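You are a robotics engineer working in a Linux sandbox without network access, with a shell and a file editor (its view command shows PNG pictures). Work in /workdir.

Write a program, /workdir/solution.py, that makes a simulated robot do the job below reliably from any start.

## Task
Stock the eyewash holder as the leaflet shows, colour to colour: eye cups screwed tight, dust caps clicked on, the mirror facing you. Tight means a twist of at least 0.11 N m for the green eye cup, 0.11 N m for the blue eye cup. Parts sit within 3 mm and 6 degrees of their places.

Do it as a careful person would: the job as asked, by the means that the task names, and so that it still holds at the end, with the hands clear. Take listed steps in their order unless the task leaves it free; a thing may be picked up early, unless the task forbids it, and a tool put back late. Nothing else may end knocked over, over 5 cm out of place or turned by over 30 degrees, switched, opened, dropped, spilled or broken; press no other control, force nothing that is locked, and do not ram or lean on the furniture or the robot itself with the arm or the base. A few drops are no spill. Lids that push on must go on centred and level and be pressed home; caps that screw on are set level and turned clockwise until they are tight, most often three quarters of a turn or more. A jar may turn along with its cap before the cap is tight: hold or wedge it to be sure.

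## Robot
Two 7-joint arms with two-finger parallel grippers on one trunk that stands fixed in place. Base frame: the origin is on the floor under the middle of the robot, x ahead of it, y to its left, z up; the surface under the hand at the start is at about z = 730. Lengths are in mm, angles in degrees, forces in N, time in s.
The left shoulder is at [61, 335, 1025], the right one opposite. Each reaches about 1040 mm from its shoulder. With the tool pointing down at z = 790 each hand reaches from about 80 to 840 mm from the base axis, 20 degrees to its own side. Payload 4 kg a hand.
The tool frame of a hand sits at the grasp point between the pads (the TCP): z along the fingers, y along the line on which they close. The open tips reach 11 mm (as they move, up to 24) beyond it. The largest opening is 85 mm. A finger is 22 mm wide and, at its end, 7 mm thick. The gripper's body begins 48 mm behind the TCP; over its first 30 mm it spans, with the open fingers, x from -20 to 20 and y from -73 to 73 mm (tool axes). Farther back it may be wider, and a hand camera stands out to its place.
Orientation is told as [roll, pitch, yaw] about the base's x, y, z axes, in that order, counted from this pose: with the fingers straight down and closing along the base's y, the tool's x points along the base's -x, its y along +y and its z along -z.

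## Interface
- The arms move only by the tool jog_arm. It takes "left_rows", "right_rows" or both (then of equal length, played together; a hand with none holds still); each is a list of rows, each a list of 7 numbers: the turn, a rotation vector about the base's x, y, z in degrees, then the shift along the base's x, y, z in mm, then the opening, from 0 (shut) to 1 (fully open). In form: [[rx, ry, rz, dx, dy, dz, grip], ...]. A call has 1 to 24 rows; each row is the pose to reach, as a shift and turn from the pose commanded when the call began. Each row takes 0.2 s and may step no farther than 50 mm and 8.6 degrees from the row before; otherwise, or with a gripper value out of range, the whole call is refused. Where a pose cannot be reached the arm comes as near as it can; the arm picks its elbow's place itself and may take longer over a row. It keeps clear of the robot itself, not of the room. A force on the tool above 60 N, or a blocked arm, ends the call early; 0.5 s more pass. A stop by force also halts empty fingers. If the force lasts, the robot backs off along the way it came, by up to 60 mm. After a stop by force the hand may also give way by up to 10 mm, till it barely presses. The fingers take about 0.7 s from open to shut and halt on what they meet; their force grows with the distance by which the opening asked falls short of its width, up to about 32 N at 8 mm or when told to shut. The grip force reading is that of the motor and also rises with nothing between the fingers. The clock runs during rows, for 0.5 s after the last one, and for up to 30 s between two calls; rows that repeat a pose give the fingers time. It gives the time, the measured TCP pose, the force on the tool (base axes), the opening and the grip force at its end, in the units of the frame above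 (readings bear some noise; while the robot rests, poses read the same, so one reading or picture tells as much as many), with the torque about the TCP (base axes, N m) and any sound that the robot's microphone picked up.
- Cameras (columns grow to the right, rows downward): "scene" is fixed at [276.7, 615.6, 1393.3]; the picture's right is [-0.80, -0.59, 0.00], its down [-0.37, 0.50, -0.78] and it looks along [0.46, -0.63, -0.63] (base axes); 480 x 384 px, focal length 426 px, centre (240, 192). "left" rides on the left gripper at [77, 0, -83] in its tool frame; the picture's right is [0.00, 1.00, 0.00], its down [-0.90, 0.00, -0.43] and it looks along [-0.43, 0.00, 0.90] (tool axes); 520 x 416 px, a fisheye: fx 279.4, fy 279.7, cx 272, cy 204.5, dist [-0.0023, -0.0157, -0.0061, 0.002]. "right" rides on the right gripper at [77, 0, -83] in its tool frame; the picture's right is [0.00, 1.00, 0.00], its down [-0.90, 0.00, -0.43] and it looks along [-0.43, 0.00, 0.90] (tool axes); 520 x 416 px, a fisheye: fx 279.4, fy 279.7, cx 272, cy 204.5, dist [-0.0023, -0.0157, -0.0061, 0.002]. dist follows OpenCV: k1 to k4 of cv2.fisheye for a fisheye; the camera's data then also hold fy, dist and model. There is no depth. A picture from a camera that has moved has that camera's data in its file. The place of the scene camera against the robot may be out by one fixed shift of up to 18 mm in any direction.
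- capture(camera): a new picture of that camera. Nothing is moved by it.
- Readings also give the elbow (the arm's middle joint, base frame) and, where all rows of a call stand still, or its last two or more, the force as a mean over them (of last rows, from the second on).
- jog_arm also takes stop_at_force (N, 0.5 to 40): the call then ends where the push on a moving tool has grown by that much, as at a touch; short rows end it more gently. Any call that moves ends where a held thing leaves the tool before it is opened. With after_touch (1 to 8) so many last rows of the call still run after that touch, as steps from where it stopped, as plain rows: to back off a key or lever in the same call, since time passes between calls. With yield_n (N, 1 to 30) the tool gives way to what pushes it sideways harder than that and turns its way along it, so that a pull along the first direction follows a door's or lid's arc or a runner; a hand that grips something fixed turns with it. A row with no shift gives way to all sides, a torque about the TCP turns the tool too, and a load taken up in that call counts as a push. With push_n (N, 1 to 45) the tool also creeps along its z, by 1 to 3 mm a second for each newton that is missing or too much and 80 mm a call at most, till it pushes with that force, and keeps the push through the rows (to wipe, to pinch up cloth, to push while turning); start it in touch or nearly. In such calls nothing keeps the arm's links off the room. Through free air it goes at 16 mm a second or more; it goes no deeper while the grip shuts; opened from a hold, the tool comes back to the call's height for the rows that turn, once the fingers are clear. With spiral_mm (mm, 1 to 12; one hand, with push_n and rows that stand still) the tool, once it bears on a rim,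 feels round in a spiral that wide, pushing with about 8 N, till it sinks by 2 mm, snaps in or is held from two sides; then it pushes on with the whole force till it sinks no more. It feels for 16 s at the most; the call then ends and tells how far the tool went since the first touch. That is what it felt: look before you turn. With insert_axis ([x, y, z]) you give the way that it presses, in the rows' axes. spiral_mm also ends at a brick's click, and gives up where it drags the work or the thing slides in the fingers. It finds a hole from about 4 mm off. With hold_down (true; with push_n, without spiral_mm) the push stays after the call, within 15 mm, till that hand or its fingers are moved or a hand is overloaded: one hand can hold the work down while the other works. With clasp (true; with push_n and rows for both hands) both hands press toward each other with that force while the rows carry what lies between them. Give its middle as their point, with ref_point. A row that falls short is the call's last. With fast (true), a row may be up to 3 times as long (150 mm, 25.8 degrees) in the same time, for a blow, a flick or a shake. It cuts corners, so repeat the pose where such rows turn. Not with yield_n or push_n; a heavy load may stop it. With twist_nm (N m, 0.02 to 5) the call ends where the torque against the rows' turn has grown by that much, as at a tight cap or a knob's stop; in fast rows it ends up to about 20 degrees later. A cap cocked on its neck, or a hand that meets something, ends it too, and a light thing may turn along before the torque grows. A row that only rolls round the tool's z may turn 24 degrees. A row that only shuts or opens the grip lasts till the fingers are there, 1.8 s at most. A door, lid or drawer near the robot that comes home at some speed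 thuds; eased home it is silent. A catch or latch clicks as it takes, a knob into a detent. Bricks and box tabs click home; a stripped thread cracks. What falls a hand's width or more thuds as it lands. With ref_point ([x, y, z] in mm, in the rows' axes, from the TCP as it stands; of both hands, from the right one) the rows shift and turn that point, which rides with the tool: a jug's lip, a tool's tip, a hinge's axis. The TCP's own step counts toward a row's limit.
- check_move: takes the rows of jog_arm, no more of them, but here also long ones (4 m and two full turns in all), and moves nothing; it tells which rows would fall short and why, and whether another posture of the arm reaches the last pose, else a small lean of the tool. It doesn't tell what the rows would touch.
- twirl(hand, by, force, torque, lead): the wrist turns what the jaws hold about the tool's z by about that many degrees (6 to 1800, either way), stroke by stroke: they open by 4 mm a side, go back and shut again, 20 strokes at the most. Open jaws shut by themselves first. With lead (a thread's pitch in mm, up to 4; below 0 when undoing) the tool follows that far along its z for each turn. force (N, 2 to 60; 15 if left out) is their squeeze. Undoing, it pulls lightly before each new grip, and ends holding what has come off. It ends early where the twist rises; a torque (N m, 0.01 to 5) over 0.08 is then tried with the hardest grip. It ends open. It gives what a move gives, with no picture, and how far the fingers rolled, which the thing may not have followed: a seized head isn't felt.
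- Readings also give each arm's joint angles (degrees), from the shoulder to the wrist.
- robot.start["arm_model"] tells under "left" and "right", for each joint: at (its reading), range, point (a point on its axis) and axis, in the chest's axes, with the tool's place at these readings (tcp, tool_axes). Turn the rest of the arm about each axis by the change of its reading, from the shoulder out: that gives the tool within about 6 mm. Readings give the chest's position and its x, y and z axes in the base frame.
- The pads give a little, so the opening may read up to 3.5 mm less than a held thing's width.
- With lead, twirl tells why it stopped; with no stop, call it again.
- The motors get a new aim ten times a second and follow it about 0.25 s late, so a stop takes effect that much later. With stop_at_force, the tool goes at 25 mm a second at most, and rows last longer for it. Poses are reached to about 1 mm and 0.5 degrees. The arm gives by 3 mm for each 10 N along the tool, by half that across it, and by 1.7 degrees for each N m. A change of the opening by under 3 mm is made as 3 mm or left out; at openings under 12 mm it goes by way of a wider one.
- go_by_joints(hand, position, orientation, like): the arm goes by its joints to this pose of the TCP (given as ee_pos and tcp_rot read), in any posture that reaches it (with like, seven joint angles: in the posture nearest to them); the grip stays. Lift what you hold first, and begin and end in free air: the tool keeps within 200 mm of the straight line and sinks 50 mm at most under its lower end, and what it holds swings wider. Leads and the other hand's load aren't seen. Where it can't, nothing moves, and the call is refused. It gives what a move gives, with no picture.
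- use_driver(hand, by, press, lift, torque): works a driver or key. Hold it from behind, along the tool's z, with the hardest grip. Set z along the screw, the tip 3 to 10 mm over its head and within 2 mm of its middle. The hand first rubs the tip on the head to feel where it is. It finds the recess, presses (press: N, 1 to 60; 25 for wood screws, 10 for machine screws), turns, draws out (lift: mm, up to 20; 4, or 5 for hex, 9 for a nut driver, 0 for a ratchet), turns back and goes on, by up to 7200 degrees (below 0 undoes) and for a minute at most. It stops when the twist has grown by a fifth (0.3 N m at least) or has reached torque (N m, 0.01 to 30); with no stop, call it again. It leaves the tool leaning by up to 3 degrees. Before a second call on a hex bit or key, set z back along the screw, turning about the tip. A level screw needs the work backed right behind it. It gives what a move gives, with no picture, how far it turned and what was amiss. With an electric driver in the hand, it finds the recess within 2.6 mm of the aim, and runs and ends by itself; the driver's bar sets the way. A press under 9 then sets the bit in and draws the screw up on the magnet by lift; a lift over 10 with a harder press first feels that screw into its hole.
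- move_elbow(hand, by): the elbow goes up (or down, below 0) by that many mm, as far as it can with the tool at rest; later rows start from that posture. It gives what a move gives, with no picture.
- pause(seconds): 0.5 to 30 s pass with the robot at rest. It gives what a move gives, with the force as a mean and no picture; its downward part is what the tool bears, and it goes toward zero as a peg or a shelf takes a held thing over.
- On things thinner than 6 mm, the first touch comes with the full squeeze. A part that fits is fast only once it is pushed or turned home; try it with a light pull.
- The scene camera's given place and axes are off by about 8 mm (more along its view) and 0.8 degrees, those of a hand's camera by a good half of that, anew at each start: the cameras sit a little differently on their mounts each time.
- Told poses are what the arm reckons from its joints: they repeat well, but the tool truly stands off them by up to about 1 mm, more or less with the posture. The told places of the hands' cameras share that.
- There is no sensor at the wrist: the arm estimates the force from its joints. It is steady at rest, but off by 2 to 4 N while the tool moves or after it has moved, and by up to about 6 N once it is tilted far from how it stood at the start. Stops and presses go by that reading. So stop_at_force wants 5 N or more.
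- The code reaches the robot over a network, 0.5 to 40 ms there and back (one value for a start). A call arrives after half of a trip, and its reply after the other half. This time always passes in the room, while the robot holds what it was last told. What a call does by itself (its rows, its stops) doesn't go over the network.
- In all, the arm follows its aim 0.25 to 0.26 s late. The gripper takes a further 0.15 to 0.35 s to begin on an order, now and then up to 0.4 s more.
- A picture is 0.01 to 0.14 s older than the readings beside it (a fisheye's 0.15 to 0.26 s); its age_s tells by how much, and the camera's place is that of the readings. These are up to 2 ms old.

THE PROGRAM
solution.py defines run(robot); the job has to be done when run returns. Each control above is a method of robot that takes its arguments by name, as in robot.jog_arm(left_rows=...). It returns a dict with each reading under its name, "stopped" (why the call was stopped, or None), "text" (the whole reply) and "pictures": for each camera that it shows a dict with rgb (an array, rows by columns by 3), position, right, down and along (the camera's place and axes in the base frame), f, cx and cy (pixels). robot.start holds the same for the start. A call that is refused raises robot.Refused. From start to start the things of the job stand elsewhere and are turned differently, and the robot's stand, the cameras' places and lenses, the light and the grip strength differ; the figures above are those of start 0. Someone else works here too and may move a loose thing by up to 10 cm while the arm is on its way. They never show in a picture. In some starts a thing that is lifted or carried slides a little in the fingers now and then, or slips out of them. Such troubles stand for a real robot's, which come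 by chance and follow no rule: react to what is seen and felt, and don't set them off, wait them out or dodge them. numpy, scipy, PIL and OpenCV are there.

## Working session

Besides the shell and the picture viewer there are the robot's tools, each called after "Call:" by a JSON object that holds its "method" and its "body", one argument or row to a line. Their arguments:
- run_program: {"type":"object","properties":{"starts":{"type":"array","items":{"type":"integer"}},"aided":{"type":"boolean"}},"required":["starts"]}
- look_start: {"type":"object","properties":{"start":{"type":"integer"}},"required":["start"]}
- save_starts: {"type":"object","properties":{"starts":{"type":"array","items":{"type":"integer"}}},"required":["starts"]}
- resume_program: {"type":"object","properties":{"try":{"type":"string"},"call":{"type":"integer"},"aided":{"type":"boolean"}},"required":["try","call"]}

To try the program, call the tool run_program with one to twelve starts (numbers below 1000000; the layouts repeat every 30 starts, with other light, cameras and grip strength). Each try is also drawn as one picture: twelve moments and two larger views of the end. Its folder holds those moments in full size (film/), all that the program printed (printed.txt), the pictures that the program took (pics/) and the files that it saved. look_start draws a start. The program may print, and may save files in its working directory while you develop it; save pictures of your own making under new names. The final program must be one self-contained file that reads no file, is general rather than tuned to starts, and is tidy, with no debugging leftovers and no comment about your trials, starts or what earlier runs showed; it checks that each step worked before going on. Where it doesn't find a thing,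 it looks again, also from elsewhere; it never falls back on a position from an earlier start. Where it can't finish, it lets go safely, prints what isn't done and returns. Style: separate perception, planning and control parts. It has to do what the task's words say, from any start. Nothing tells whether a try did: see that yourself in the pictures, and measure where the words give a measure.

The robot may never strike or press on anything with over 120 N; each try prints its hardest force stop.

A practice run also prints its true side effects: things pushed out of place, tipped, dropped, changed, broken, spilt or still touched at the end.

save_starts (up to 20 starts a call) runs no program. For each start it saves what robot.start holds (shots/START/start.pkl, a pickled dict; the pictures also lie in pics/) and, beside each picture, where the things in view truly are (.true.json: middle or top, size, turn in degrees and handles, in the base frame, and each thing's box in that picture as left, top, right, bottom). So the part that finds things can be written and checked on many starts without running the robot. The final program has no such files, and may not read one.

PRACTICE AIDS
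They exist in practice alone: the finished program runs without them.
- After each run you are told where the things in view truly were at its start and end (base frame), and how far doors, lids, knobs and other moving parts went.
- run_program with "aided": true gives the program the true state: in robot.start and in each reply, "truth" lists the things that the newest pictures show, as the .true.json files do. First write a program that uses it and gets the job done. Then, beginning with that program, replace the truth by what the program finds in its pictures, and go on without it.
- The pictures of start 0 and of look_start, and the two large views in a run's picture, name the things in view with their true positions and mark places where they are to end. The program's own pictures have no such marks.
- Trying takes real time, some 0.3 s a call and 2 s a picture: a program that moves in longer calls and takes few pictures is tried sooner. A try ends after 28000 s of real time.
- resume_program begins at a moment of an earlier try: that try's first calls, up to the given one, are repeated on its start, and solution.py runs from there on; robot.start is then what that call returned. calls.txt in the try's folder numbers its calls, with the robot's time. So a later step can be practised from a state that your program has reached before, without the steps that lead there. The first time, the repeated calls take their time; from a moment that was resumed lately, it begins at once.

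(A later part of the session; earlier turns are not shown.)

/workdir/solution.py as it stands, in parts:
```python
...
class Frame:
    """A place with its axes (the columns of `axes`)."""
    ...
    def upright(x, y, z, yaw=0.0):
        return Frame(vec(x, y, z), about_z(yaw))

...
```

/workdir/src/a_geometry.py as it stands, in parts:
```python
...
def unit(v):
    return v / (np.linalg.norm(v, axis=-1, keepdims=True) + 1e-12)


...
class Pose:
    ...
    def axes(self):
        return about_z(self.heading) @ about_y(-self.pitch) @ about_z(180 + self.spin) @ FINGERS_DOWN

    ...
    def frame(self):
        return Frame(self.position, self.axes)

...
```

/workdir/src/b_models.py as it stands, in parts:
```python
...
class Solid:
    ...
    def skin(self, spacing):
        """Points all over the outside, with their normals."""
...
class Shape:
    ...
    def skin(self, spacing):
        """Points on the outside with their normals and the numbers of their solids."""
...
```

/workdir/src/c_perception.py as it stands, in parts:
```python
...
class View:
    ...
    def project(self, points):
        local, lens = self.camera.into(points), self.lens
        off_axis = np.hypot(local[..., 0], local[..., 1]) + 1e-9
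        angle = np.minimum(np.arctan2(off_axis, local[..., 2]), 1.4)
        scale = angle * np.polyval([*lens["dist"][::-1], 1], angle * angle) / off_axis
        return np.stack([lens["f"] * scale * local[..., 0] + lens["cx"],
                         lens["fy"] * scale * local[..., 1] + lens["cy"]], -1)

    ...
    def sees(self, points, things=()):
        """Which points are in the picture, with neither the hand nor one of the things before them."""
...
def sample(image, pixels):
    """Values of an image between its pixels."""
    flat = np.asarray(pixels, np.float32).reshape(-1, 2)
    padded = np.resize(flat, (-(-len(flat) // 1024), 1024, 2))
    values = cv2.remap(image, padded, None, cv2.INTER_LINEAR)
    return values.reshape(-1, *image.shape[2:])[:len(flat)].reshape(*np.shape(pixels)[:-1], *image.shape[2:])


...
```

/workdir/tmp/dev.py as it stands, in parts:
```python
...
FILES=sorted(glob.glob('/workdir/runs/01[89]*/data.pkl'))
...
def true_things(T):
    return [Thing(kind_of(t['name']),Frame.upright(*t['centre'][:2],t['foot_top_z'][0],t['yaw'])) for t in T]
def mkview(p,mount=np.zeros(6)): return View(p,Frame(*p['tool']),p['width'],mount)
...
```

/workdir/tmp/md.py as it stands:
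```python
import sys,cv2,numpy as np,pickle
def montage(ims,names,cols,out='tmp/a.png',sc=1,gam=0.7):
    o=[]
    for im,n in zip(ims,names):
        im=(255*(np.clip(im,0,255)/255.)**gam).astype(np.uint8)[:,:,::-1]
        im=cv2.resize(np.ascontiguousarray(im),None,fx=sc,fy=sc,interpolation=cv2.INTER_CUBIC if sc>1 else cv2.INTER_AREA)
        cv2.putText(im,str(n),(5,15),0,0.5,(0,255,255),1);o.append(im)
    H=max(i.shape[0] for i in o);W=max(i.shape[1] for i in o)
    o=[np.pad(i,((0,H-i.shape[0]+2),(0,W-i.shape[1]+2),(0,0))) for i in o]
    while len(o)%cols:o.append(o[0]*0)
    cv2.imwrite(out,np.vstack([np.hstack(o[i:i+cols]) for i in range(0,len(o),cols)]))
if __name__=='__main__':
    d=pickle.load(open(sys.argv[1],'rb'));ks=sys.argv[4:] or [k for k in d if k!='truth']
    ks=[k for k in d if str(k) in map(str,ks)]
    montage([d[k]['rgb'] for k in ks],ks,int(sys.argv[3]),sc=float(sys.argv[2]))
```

View /workdir/tmp/a.png

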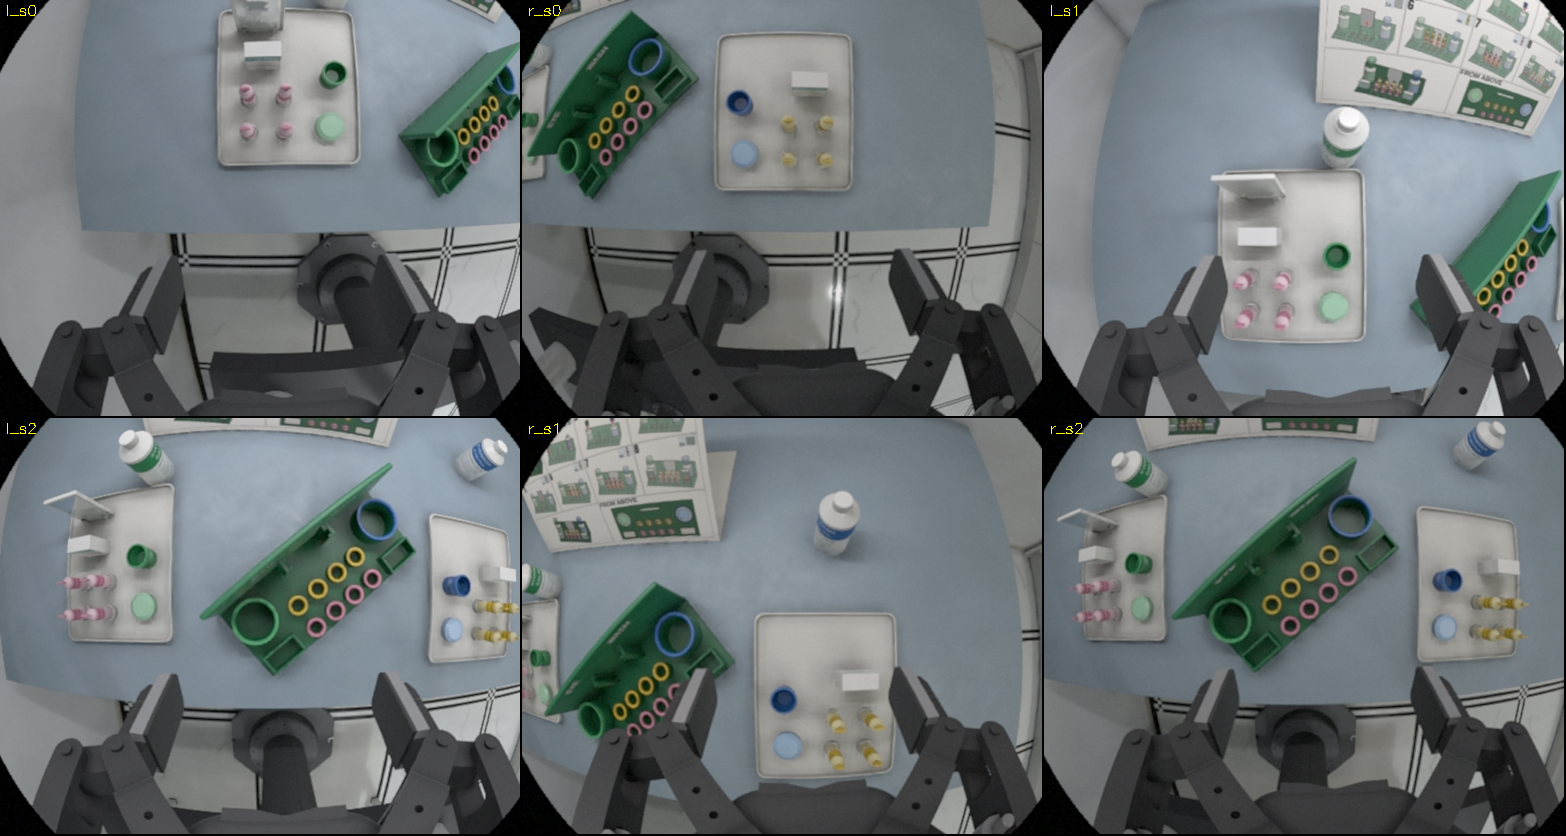

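```bash
cd /workdir; cat > tmp/t_col.py <<'E'
from dev import *
M=pickle.load(open('tmp/mounts.pkl','rb'))
out=[]
for f in FILES:
    d=pickle.load(open(f,'rb'));T=true_things(d['truth'])
    if '28' in f: continue
    for k in d:
        if k=='truth': continue
        v=mkview(d[k],M[f,k[0]])
        g=np.array([[x,y,730] for x in range(440,900,12) for y in range(-500,500,12)],float)
        g=g[v.sees(g,T)]
        c=sample(v.rgb,v.project(g))
        tb=c[(c[:,2]>c[:,0]*1.15)]
        rec=dict(f=f,k=k,table=np.median(tb,0) if len(tb)>20 else np.zeros(3),n=len(tb),tot=len(c),mean=v.rgb.mean((0,1)),cols={})
        for t in T:
            if np.linalg.norm(t.middle-v.eye)>480: continue
            P,N,own=t.kind.skin(3. if t.kind is not HOLDER else 5.)
            Pw=t.frame.out(P);Nw=N@t.frame.axes.T
            ok=(unit(v.eye-Pw)*Nw).sum(1)>0.5
            ok[ok]=v.sees(Pw[ok],T)
            cs=sample(v.rgb,v.project(Pw[ok])) if ok.any() else np.zeros((0,3))
            for name in set(s.colour for s in t.kind.solids):
                m=np.array([t.kind.solids[i].colour==name for i in own[ok]],bool)
                if m.sum()>8: rec['cols'].setdefault((t.kind.name,name),[]).append(cs[m])
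        out.append(rec)
pickle.dump(out,open('tmp/col.pkl','wb'))
for r in out:
    if 'start16' in r['f'] or r['k'][2:]=='s0': print(r['f'][-18:-9],r['k'],r['table'].round(),r['n'],r['tot'],r['mean'].round())
E
time python tmp/t_col.py
```

```text
18_start0 l_s0 [ 91. 102. 108.] 1010 1464 [71. 75. 74.]
18_start0 r_s0 [ 78.  87. 100.] 52 1700 [78. 78. 74.]
18_start7 l_s0 [ 79.  91. 100.] 829 1264 [63. 69. 71.]
18_start7 r_s0 [ 91. 104. 112.] 984 1571 [75. 82. 83.]
19_start1 l_s0 [ 90. 105. 115.] 996 1465 [68. 76. 78.]
19_start1 r_s0 [ 94. 109. 115.] 1125 1583 [75. 82. 80.]
9_start10 l_s0 [ 87. 102. 109.] 1134 1469 [65. 73. 75.]
9_start10 r_s0 [ 93. 112. 123.] 1351 1677 [78. 89. 93.]
9_start11 l_s0 [104. 117. 122.] 1069 1534 [73. 80. 78.]
9_start11 r_s0 [107. 123. 130.] 1033 1500 [86. 93. 91.]
9_start12 l_s0 [81. 90. 94.] 554 1520 [73. 76. 75.]
9_start12 r_s0 [123. 143. 149.] 833 1466 [ 91. 101.  98.]
9_start16 l_s0 [ 94. 108. 119.] 1075 1463 [79. 85. 88.]
9_start16 r_s0 [77. 88. 94.] 1068 1549 [66. 70. 70.]
9_start16 l_s1 [110. 125. 138.] 1118 1478 [101. 109. 113.]
9_start16 l_s2 [101. 115. 126.] 1724 2466 [85. 93. 96.]
9_start16 l_h0 [112. 127. 139.] 1173 1800 [ 90. 101. 103.]
9_start16 l_c0 [106. 121. 133.] 1034 1567 [80. 91. 92.]
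9_start16 l_c1 [ 97. 111. 122.] 717 898 [72. 83. 83.]
9_start16 l_c2 [ 93. 107. 118.] 922 1260 [72. 83. 83.]
9_start16 l_c3 [104. 118. 130.] 881 1129 [72. 83. 84.]
9_start16 l_bottle [119. 134. 148.] 596 766 [103. 112. 117.]
9_start16 l_pods [ 89. 102. 113.] 562 883 [83. 89. 93.]
9_start16 l_pack [104. 118. 130.] 526 786 [ 89.  95. 100.]
9_start16 l_cup [ 83.  95. 106.] 617 927 [81. 88. 91.]
9_start16 l_cap [ 91. 104. 114.] 499 807 [77. 82. 84.]
9_start16 l_s3 [ 97. 111. 123.] 1085 1478 [81. 87. 90.]
9_start16 r_s1 [ 90. 102. 111.] 1009 1517 [79. 85. 86.]
9_start16 r_s2 [81. 92. 98.] 1777 2551 [66. 72. 73.]
9_start16 r_h0 [ 84.  95. 103.] 1204 1837 [69. 76. 76.]
9_start16 r_c0 [79. 89. 97.] 1055 1625 [60. 67. 66.]
9_start16 r_c1 [74. 83. 90.] 751 859 [47. 54. 53.]
9_start16 r_c2 [ 84.  95. 102.] 827 1177 [58. 66. 64.]
9_start16 r_c3 [76. 86. 93.] 811 1173 [56. 63. 62.]
9_start16 r_bottle [105. 118. 128.] 491 593 [84. 92. 96.]
9_start16 r_pods [80. 91. 98.] 569 917 [71. 76. 76.]
9_start16 r_pack [ 92. 104. 112.] 691 954 [80. 87. 88.]
9_start16 r_s3 [75. 86. 92.] 1091 1574 [64. 69. 68.]
19_start2 l_s0 [ 85.  98. 111.] 1060 1501 [68. 75. 79.]
19_start2 r_s0 [ 86. 104. 118.] 1171 1564 [71. 82. 87.]
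9_start20 l_s0 [ 87. 100. 109.] 1202 1567 [71. 77. 78.]
9_start20 r_s0 [ 90. 106. 115.] 822 1438 [72. 81. 81.]
9_start21 l_s0 [103. 116. 120.] 906 1431 [80. 85. 83.]
9_start21 r_s0 [ 89.  98. 103.] 182 1463 [83. 85. 81.]
9_start25 l_s0 [ 90. 110. 125.] 1061 1369 [71. 84. 90.]
9_start25 r_s0 [ 80. 102. 113.] 1131 1652 [63. 77. 81.]
19_start3 l_s0 [0. 0. 0.] 2 1589 [69. 68. 66.]
19_start3 r_s0 [ 88. 100. 107.] 1063 1492 [69. 75. 74.]
19_start4 l_s0 [ 76.  92. 106.] 1103 1455 [62. 71. 77.]
19_start4 r_s0 [ 83.  98. 111.] 1005 1423 [69. 78. 82.]
19_start6 l_s0 [84. 93. 98.] 765 1438 [71. 73. 72.]
19_start6 r_s0 [76. 85. 89.] 292 1731 [70. 72. 68.]
real	0m37.470s
user	0m42.617s
sys	0m0.256s
```

```bash
cd /workdir; cat > tmp/v.py <<'E'
from dev import *
key=sys.argv[1];ims=[];ns=[]
for f in FILES:
    d=pickle.load(open(f,'rb'))
    if key in d: ims.append(d[key]['rgb']);ns.append(f.split('start')[1].split('/')[0])
montage(ims,ns,5,sc=float(sys.argv[2]),gam=1.0)
E
python tmp/v.py r_s2 0.7
```

```text
(no output)
```

View /workdir/tmp/a.png

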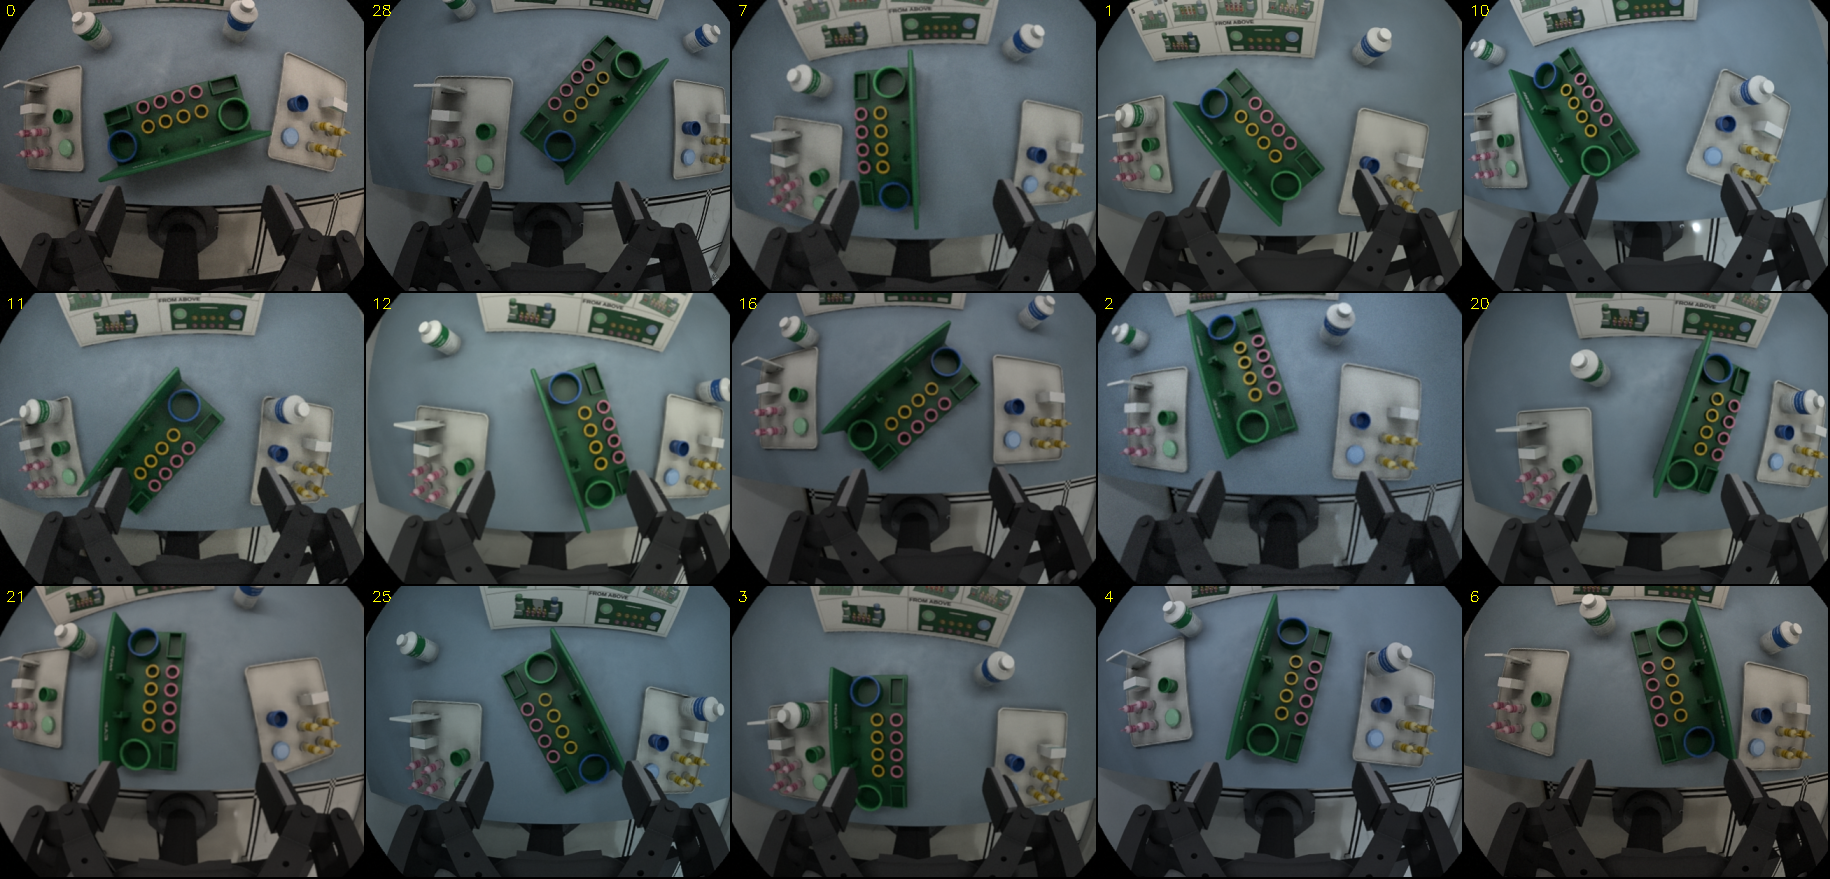

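```bash
cd /workdir; cat > tmp/t_col2.py <<'E'
from dev import *
out=pickle.load(open('tmp/col.pkl','rb'))
W={}
g=np.array([[x,y,730] for x in range(440,900,12) for y in range(-500,500,12)],float)
for f in FILES:
    d=pickle.load(open(f,'rb'))
    for h in 'lr':
        v=mkview(d[h+'_s2']);gg=g[v.sees(g)];c=sample(v.rgb,v.project(gg))
        med=np.median(c,0)
        ch=np.log(c+3);ch=ch-ch.mean(1,keepdims=True)
        m=np.median(ch,0)
        for r in (0.1,0.05,0.04): 
            k=np.linalg.norm(ch-m,axis=1)<r;m=np.median(ch[k],0)
        W[f,h]=np.median(c[k],0);print(f[-18:-9],h,med.round(),W[f,h].round(),k.mean().round(2),(W[f,h]/W[f,h][1]))
pickle.dump(W,open('tmp/white.pkl','wb'))
S={}
for r in out:
    w=W[r['f'],r['k'][0]]
    for key,l in r['cols'].items():
        c=np.vstack(l)/w*100;L=np.log(c+8)
        F=np.c_[L[:,0]-L[:,1],L[:,2]-L[:,1],np.log((c.max(1)+8)/108)]
        S.setdefault(key,[]).append(np.median(F,0))
for k in sorted(S,key=str):
    A=np.array(S[k]);print(k,len(A),*[np.percentile(A[:,i],[2,15,50,85,98]) for i in range(3)])
E
python tmp/t_col2.py
```

```text
18_start0 l [ 98. 105. 106.] [ 97. 109. 116.] 0.54 [0.89 1.   1.06]
18_start0 r [93. 96. 97.] [ 94. 100. 103.] 0.52 [0.94 1.   1.03]
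8_start28 l [ 92. 106. 116.] [ 92. 108. 121.] 0.62 [0.85 1.   1.12]
8_start28 r [75. 84. 90.] [74. 86. 93.] 0.63 [0.87 1.   1.09]
18_start7 l [101. 111. 116.] [ 94. 109. 118.] 0.51 [0.87 1.   1.09]
18_start7 r [ 90. 100. 105.] [ 87. 100. 107.] 0.51 [0.87 1.   1.07]
19_start1 l [ 88.  99. 106.] [ 86. 101. 110.] 0.48 [0.86 1.   1.1 ]
19_start1 r [ 92. 104. 108.] [ 91. 105. 112.] 0.51 [0.86 1.   1.06]
9_start10 l [ 83.  94. 100.] [ 82.  97. 105.] 0.53 [0.85 1.   1.08]
9_start10 r [ 98. 117. 128.] [ 98. 119. 131.] 0.56 [0.83 1.   1.1 ]
9_start11 l [108. 120. 120.] [108. 122. 127.] 0.55 [0.88 1.   1.04]
9_start11 r [ 99. 112. 116.] [ 99. 114. 121.] 0.57 [0.87 1.   1.06]
9_start12 l [103. 111. 112.] [100. 110. 115.] 0.58 [0.9  1.   1.04]
9_start12 r [107. 121. 122.] [103. 121. 126.] 0.55 [0.86 1.   1.04]
9_start16 l [104. 115. 123.] [101. 115. 127.] 0.54 [0.88 1.   1.1 ]
9_start16 r [81. 91. 96.] [81. 91. 98.] 0.55 [0.88 1.   1.07]
19_start2 l [ 93. 105. 115.] [ 91. 106. 119.] 0.55 [0.86 1.   1.12]
19_start2 r [ 89. 106. 118.] [ 88. 107. 122.] 0.54 [0.82 1.   1.14]
9_start20 l [ 92. 105. 110.] [ 90. 104. 113.] 0.59 [0.87 1.   1.08]
9_start20 r [ 87. 100. 106.] [ 84.  99. 108.] 0.57 [0.85 1.   1.09]
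9_start21 l [121. 132. 134.] [120. 134. 139.] 0.53 [0.89 1.   1.03]
9_start21 r [90. 96. 98.] [ 89.  97. 101.] 0.53 [0.92 1.   1.04]
9_start25 l [ 84. 102. 111.] [ 85. 105. 118.] 0.51 [0.81 1.   1.13]
9_start25 r [ 76.  94. 102.] [ 75.  96. 107.] 0.55 [0.79 1.   1.12]
19_start3 l [103. 104. 105.] [102. 106. 109.] 0.56 [0.96 1.   1.03]
19_start3 r [79. 90. 95.] [79. 91. 97.] 0.58 [0.87 1.   1.07]
19_start4 l [ 88. 101. 113.] [ 85. 102. 117.] 0.55 [0.83 1.   1.15]
19_start4 r [ 82.  95. 106.] [ 80.  96. 109.] 0.56 [0.84 1.   1.14]
19_start6 l [78. 83. 84.] [78. 87. 91.] 0.48 [0.9  1.   1.05]
19_start6 r [83. 87. 87.] [82. 89. 93.] 0.5 [0.92 1.   1.04]
('blue bottle', 'blue') 111 [-0.56 -0.51 -0.33 -0.22 -0.11] [0.17 0.27 0.33 0.42 0.46] [-0.59 -0.37 -0.26 -0.13 -0.03]
('blue bottle', 'white') 191 [0.04 0.06 0.1  0.13 0.14] [-0.12 -0.1  -0.08 -0.06 -0.04] [-0.26 -0.07  0.16  0.64  0.74]
('eye pad pack', 'white') 282 [0.11 0.12 0.13 0.13 0.14] [-0.12 -0.1  -0.09 -0.08 -0.07] [0.08 0.29 0.5  0.62 0.73]
('green bottle', 'green') 140 [-0.93 -0.82 -0.43 -0.31 -0.22] [-0.54 -0.51 -0.37 -0.3  -0.26] [-0.76 -0.62 -0.41 -0.24 -0.14]
('green bottle', 'white') 227 [0.05 0.07 0.1  0.13 0.14] [-0.12 -0.1  -0.09 -0.07 -0.06] [-0.29 -0.11  0.16  0.6   0.71]
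('green dust cap', 'pale green') 195 [-0.17 -0.16 -0.15 -0.14 -0.09] [-0.28 -0.28 -0.27 -0.26 -0.23] [-0.24  0.09  0.21  0.31  0.39]
('green eye cup', 'green') 230 [-0.58 -0.53 -0.39 -0.27 -0.15] [-0.5  -0.48 -0.41 -0.34 -0.27] [-0.53 -0.38 -0.23 -0.11  0.03]
('holder', 'blue') 228 [-0.6  -0.49 -0.33 -0.22 -0.18] [0.19 0.26 0.3  0.37 0.39] [-0.53 -0.32 -0.13  0.04  0.15]
('holder', 'green') 308 [-0.8  -0.64 -0.43 -0.32 -0.27] [-0.5  -0.43 -0.37 -0.32 -0.28] [-0.97 -0.77 -0.47 -0.3  -0.19]
('holder', 'pink') 254 [0.36 0.45 0.51 0.54 0.56] [-0.03  0.03  0.05  0.07  0.08] [-0.4   0.06  0.29  0.42  0.54]
('holder', 'yellow') 237 [0.16 0.23 0.26 0.28 0.29] [-1.01 -0.95 -0.85 -0.76 -0.7 ] [-0.25  0.04  0.27  0.42  0.52]
('mirror', None) 185 [0.09 0.1  0.12 0.13 0.14] [-0.13 -0.12 -0.1  -0.09 -0.06] [-0.58 -0.25  0.22  0.52  0.64]
('pink pod', 'pale pink') 203 [0.12 0.25 0.29 0.31 0.32] [-0.13 -0.06 -0.03 -0.01 -0.  ] [-0.18 -0.02  0.11  0.24  0.42]
('pink pod', 'pink') 190 [0.33 0.46 0.55 0.58 0.61] [-0.02  0.04  0.08  0.1   0.11] [-0.18 -0.03  0.13  0.28  0.45]
('yellow pod', 'pale yellow') 158 [0.13 0.17 0.19 0.2  0.21] [-0.44 -0.42 -0.39 -0.31 -0.13] [-0.13  0.03  0.19  0.4   0.48]
('yellow pod', 'yellow') 138 [0.22 0.26 0.29 0.3  0.32] [-1.23 -1.12 -0.89 -0.65 -0.46] [-0.08  0.06  0.2   0.39  0.52]
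```

```bash
cd /workdir; for r in 012 013 014; do echo "== $r"; awk '/^def run/,0' runs/${r}_start259/solution.py | cut -c1-220; done; tail -n 25 runs/013_start259/printed.txt | cut -c1-250
```

```text
== 012
def run(robot):
    a=Arm(robot);h='left';a.g[h]=0;o='right';a.g[o]=0
    a.rows(h,[[0]*6])
    def show(tag):
        r=a.last;print(tag,r['time'],r['left_ee_pos'],r['left_tcp_rot'][2],r['left_force'],r['left_wrist_torque'],r['left_grip_width'],'|',r['right_tcp_rot'],r['right_force'],r['right_wrist_torque'],r['stopped'],[l for l
    show('s')
    a.grip(h,46);a.rows(h,[[0,0,20*(i+1),0,0,0] for i in range(11)]);show('open');a.grip(h,0);show('regrip')
    for k in range(16):
        a.rows(h,[[0,0,-5*(i+1),0,0,-0.04*(i+1)] for i in range(3)]+[[0,0,-15,0,0,-.12]]);show(464+15*(k+1))
        if k%4==3: a.shot(o)
    a.grip(h,46);a.rows(h,[[0,0,20*(i+1),0,0,0] for i in range(12)]);show('open');a.grip(h,0);show('regrip')
    for k in range(16):
        a.rows(h,[[0,0,-5*(i+1),0,0,-0.04*(i+1)] for i in range(3)]+[[0,0,-15,0,0,-.12]]);show(704+15*(k+1))
        if k%4==3: a.shot(o)
== 013
def run(robot):
    a=Arm(robot);h='left';a.g[h]=0;o='right';a.g[o]=0
    a.rows(h,[[0]*6])
    def show(tag):
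        r=a.last;print(tag,r['time'],r['left_ee_pos'],r['left_tcp_rot'][2],r['left_force'],r['left_wrist_torque'],r['left_grip_width'],'|',r['right_tcp_rot'],r['right_force'],r['right_wrist_torque'],r['stopped'],[l for l
    show('s')
    for k in range(3):
        t=time.time()
        a.last=robot.twirl(hand=h,by=900 if k==0 else 90,force=20,torque=0.2,lead=3);show('tw');print(time.time()-t,{k:v for k,v in a.last.items() if not k.startswith(('left','right','chest','text','pict'))})
        a.shot(o)
== 014
def run(robot):
    a=Arm(robot);h='left';a.g[h]=55/85;o='right';a.g[o]=0
    def show(tag):
        r=a.last;print(tag,r['time'],r['left_ee_pos'],r['left_tcp_rot'],r['left_force'],r['left_wrist_torque'],r['left_grip_width'],r['left_grip_force'],r['stopped'],[l for l in r['text'].split('\n') if not l.startswith(
    a.rows(h,[[0]*6])
    a.grip(o,70);p,R=a.pose(o);a.move(o,p-R[:,2]*70);a.move(o,[400,-250,1000],DOWN)
    a.move(h,[609,101,960]);R=Rz(180)@DOWN
    a.move(h,[581,234,880],R,g=58/85);a.rows(h,[[0]*6]);a.shot(h)
    a.move(h,[581,234,800],R);fine(a,h,np.array([581,234,759.]),R);a.shot(h)
    a.grip(h,0);show('cap held');a.shot(h)
    a.move(h,[581,234,940],R);show('lifted');a.shot(h)
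    a.move(h,[609,101,935],R);fine(a,h,np.array([609,101,927.]),R);a.shot(h);show('above')
    for k in range(30):
        a.rows(h,[[0,0,0,0,0,-1.2]]+[[0,0,0,0,0,-1.2]]*2);show('press')
        if a.last['left_force'][2]>45: break
    a.shot(h);a.shot('scene')
    a.move(h,a.pose(h)[0]+[0,0,6]);show('relax')
    a.grip(h,58);a.move(h,[609,101,980]);a.shot(h)
s 84.8 [608.4, 102.3, 899.8] 90.2 [0.7, -1.3, -0.2] [-0.11, -0.21, 0.02] 35.6 | [0.5, -58.1, 25.3] [-2.4, 4.8, -3.4] [0.0, -0.74, -0.26] None []
tw 154.2 [609.3, 101.6, 895.1] 145.2 [-0.9, 1.4, 0.9] [-0.22, -0.02, 0.0] 53.3 | [0.5, -58.0, 24.9] [-0.6, 3.9, -3.5] [0.04, -0.44, -0.03] the twist at the wrist rose to the torque asked for ['fingers rolled: 714.0', 'strokes: 7', 'stopped: the twist
91.28698492050171 {'stopped': 'the twist at the wrist rose to the torque asked for', 'time': 154.2, 'fingers rolled': 714.0, 'strokes': 7}
tw 166.7 [609.1, 101.9, 895.3] 138.5 [-1.4, 1.3, 0.8] [-0.16, -0.09, 0.01] 52.8 | [0.4, -58.0, 25.0] [-0.7, 4.1, -2.7] [0.04, -0.35, 0.06] the twist at the wrist rose to the torque asked for ['fingers rolled: 2.0', 'strokes: 2', 'stopped: the twist a
17.630714178085327 {'stopped': 'the twist at the wrist rose to the torque asked for', 'time': 166.7, 'fingers rolled': 2.0, 'strokes': 2}
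tw 179.4 [608.6, 102.1, 895.7] 134.6 [-0.7, 2.0, -0.3] [-0.34, -0.05, -0.01] 52.0 | [0.3, -58.0, 25.1] [-0.3, 4.9, -3.3] [0.02, -0.45, -0.11] the twist at the wrist rose to the torque asked for ['fingers rolled: 2.0', 'strokes: 2', 'stopped: the twis
16.818621397018433 {'stopped': 'the twist at the wrist rose to the torque asked for', 'time': 179.4, 'fingers rolled': 2.0, 'strokes': 2}
```

```bash
cd /workdir; python - <<'E'
import sys;sys.path.insert(0,'tmp')
from dev import *
ims=[];ns=[]
for s,k in ((3,'l_mirror'),(1,'l_mirror'),(3,'l_pack'),(3,'r_pack'),(3,'l_pods'),(3,'l_bottle')):
    d=pickle.load(open(f'runs/019_start{s}/data.pkl','rb'))
    if k in d: ims.append(d[k]['rgb']);ns.append(f'{s}{k}')
montage(ims,ns,3,sc=1.1)
E
```

```text
(no output)
```

View /workdir/tmp/a.png

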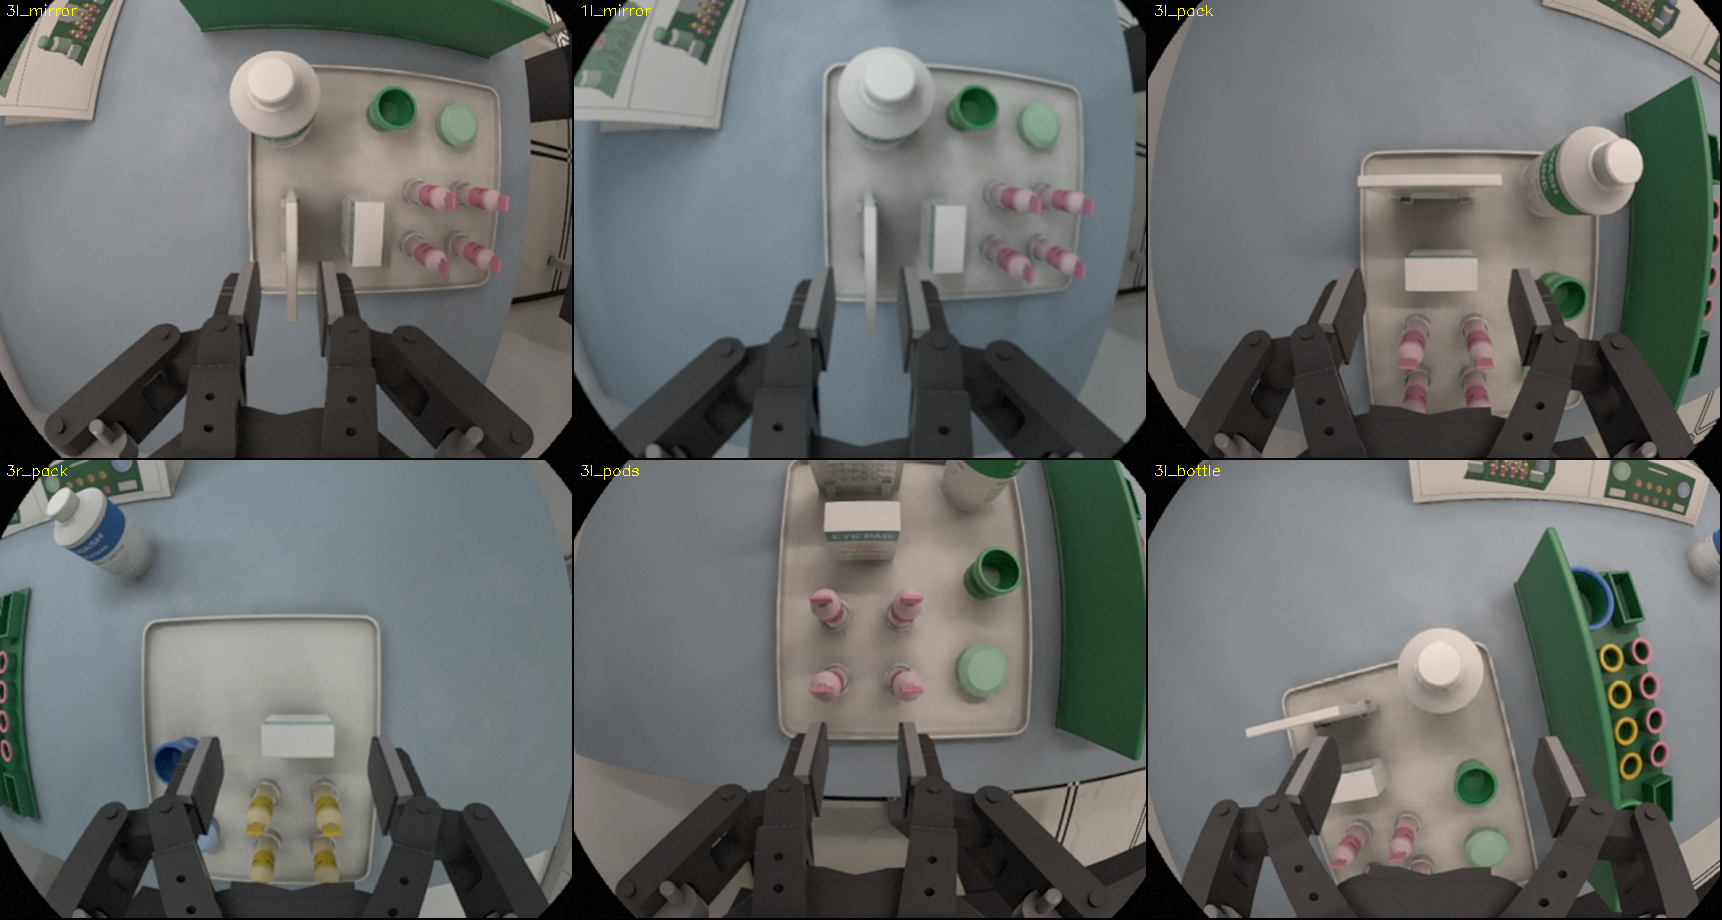

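```bash
cd /workdir; cat > tmp/v2.py <<'E'
from dev import *
M=pickle.load(open('tmp/mounts.pkl','rb'));W=pickle.load(open('tmp/white.pkl','rb'))
ims=[];ns=[]
for s,k,z in ((16,'l_s1',744),(16,'l_s0',744),(16,'r_s0',744),(2,'r_pack',744)):
    f=f'/workdir/runs/019_start{s}/data.pkl';d=pickle.load(open(f,'rb'));v=mkview(d[k],M[f,k[0]])
    pods=[t for t in d['truth'] if ('pink' if k[0]=='l' else 'yellow') in t['name']][:4]
    F=Frame.upright(*np.mean([t['centre'] for t in pods],0)[:2],z,pods[0]['yaw'])
    X,Y=np.meshgrid(np.arange(-150,150,.7),np.arange(200,-100,-.7))
    im=sample(v.rgb,v.project(F.out(np.stack([X,Y,0*X],-1))))
    if k[0]=='r':
        for name,p in(('cap',(-91,-17,9)),('cup',(-95+17,57,30))):
            c=sample(v.rgb,v.project(F.out(p))[None])[0]/W[f,k[0]]*100;L=np.log(c+8);print(name,L[0]-L[1],L[2]-L[1],np.log((c.max()+8)/108))
    for g in range(-150,150,50):
        im[::3,int((g+150)/.7)]=(255,0,0);im[int((g+150)/.7),::3]=(255,0,0)
    ims.append(im);ns.append(k)
montage(ims,ns,4,sc=1)
E
python tmp/v2.py; cat runs/011_start259/solution.py | awk '/^def run/,0' | cut -c1-200; cat runs/010_start259/solution.py | awk '/^def run/,0' | cut -c1-200
```

```text
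cap -0.07511473 0.09774685 0.32371
cup -0.22126532 0.35452032 -0.17304906
cap 0.090672016 -0.052475214 -0.87396824
cup 0.12223911 -0.0511837 0.02024522
def run(robot):
    a=Arm(robot);h='left';a.g[h]=0;o='right'
    w=H(-112,17,8+72);R=Rz(25)@Ry(-58)@DOWN
    a.move(o,[400,-200,950],Rz(10)@Ry(-30)@DOWN,g=70/85);a.say(o)
    a.move(o,w-R[:,2]*70,R);a.say(o);note(a)
    a.move(o,w,R);a.say(o);note(a)
    a.grip(o,0);a.say(o);note(a);a.shot(o);a.shot('scene');a.shot(h)
    def show(tag):
        r=a.last;print(tag,r['time'],r['left_ee_pos'],r['left_tcp_rot'][2],r['left_force'],r['left_wrist_torque'],'|',r['right_tcp_rot'],r['right_force'],r['right_wrist_torque'],r['stopped'],[l for l 
    a.rows(h,[[0,0,-8*(i+1),0,0,0] for i in range(10)]);show('a')
    a.grip(h,46);a.rows(h,[[0,0,20*(i+1),0,0,0] for i in range(12)]);a.grip(h,0);show('regrip')
    a.rows(h,[[0,0,-8*(i+1),0,0,-1.5*(i+1)/20] for i in range(20)]);show('b')
    a.grip(h,46);a.rows(h,[[0,0,20*(i+1),0,0,0] for i in range(10)]);a.grip(h,0);show('regrip')
    for k in range(28):
        a.rows(h,[[0,0,-4*(i+1),0,0,-0.03*(i+1)] for i in range(2)]+[[0,0,-8,0,0,-.06]]);show(240+8*(k+1))
    a.shot(o)
def run(robot):
    a=Arm(robot);h='left';a.g[h]=0
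    for k in range(8):
        a.rows(h,[[0,0,-5*(i+1),0,0,0] for i in range(3)],twist_nm=0.15);a.say(h,'turn');note(a)
    a.shot(h)
    a.last=robot.twirl(hand=h,by=720,lead=3,torque=0.15,force=20);a.say(h,'twirl');note(a);print(a.last.keys())
    a.shot(h)
```

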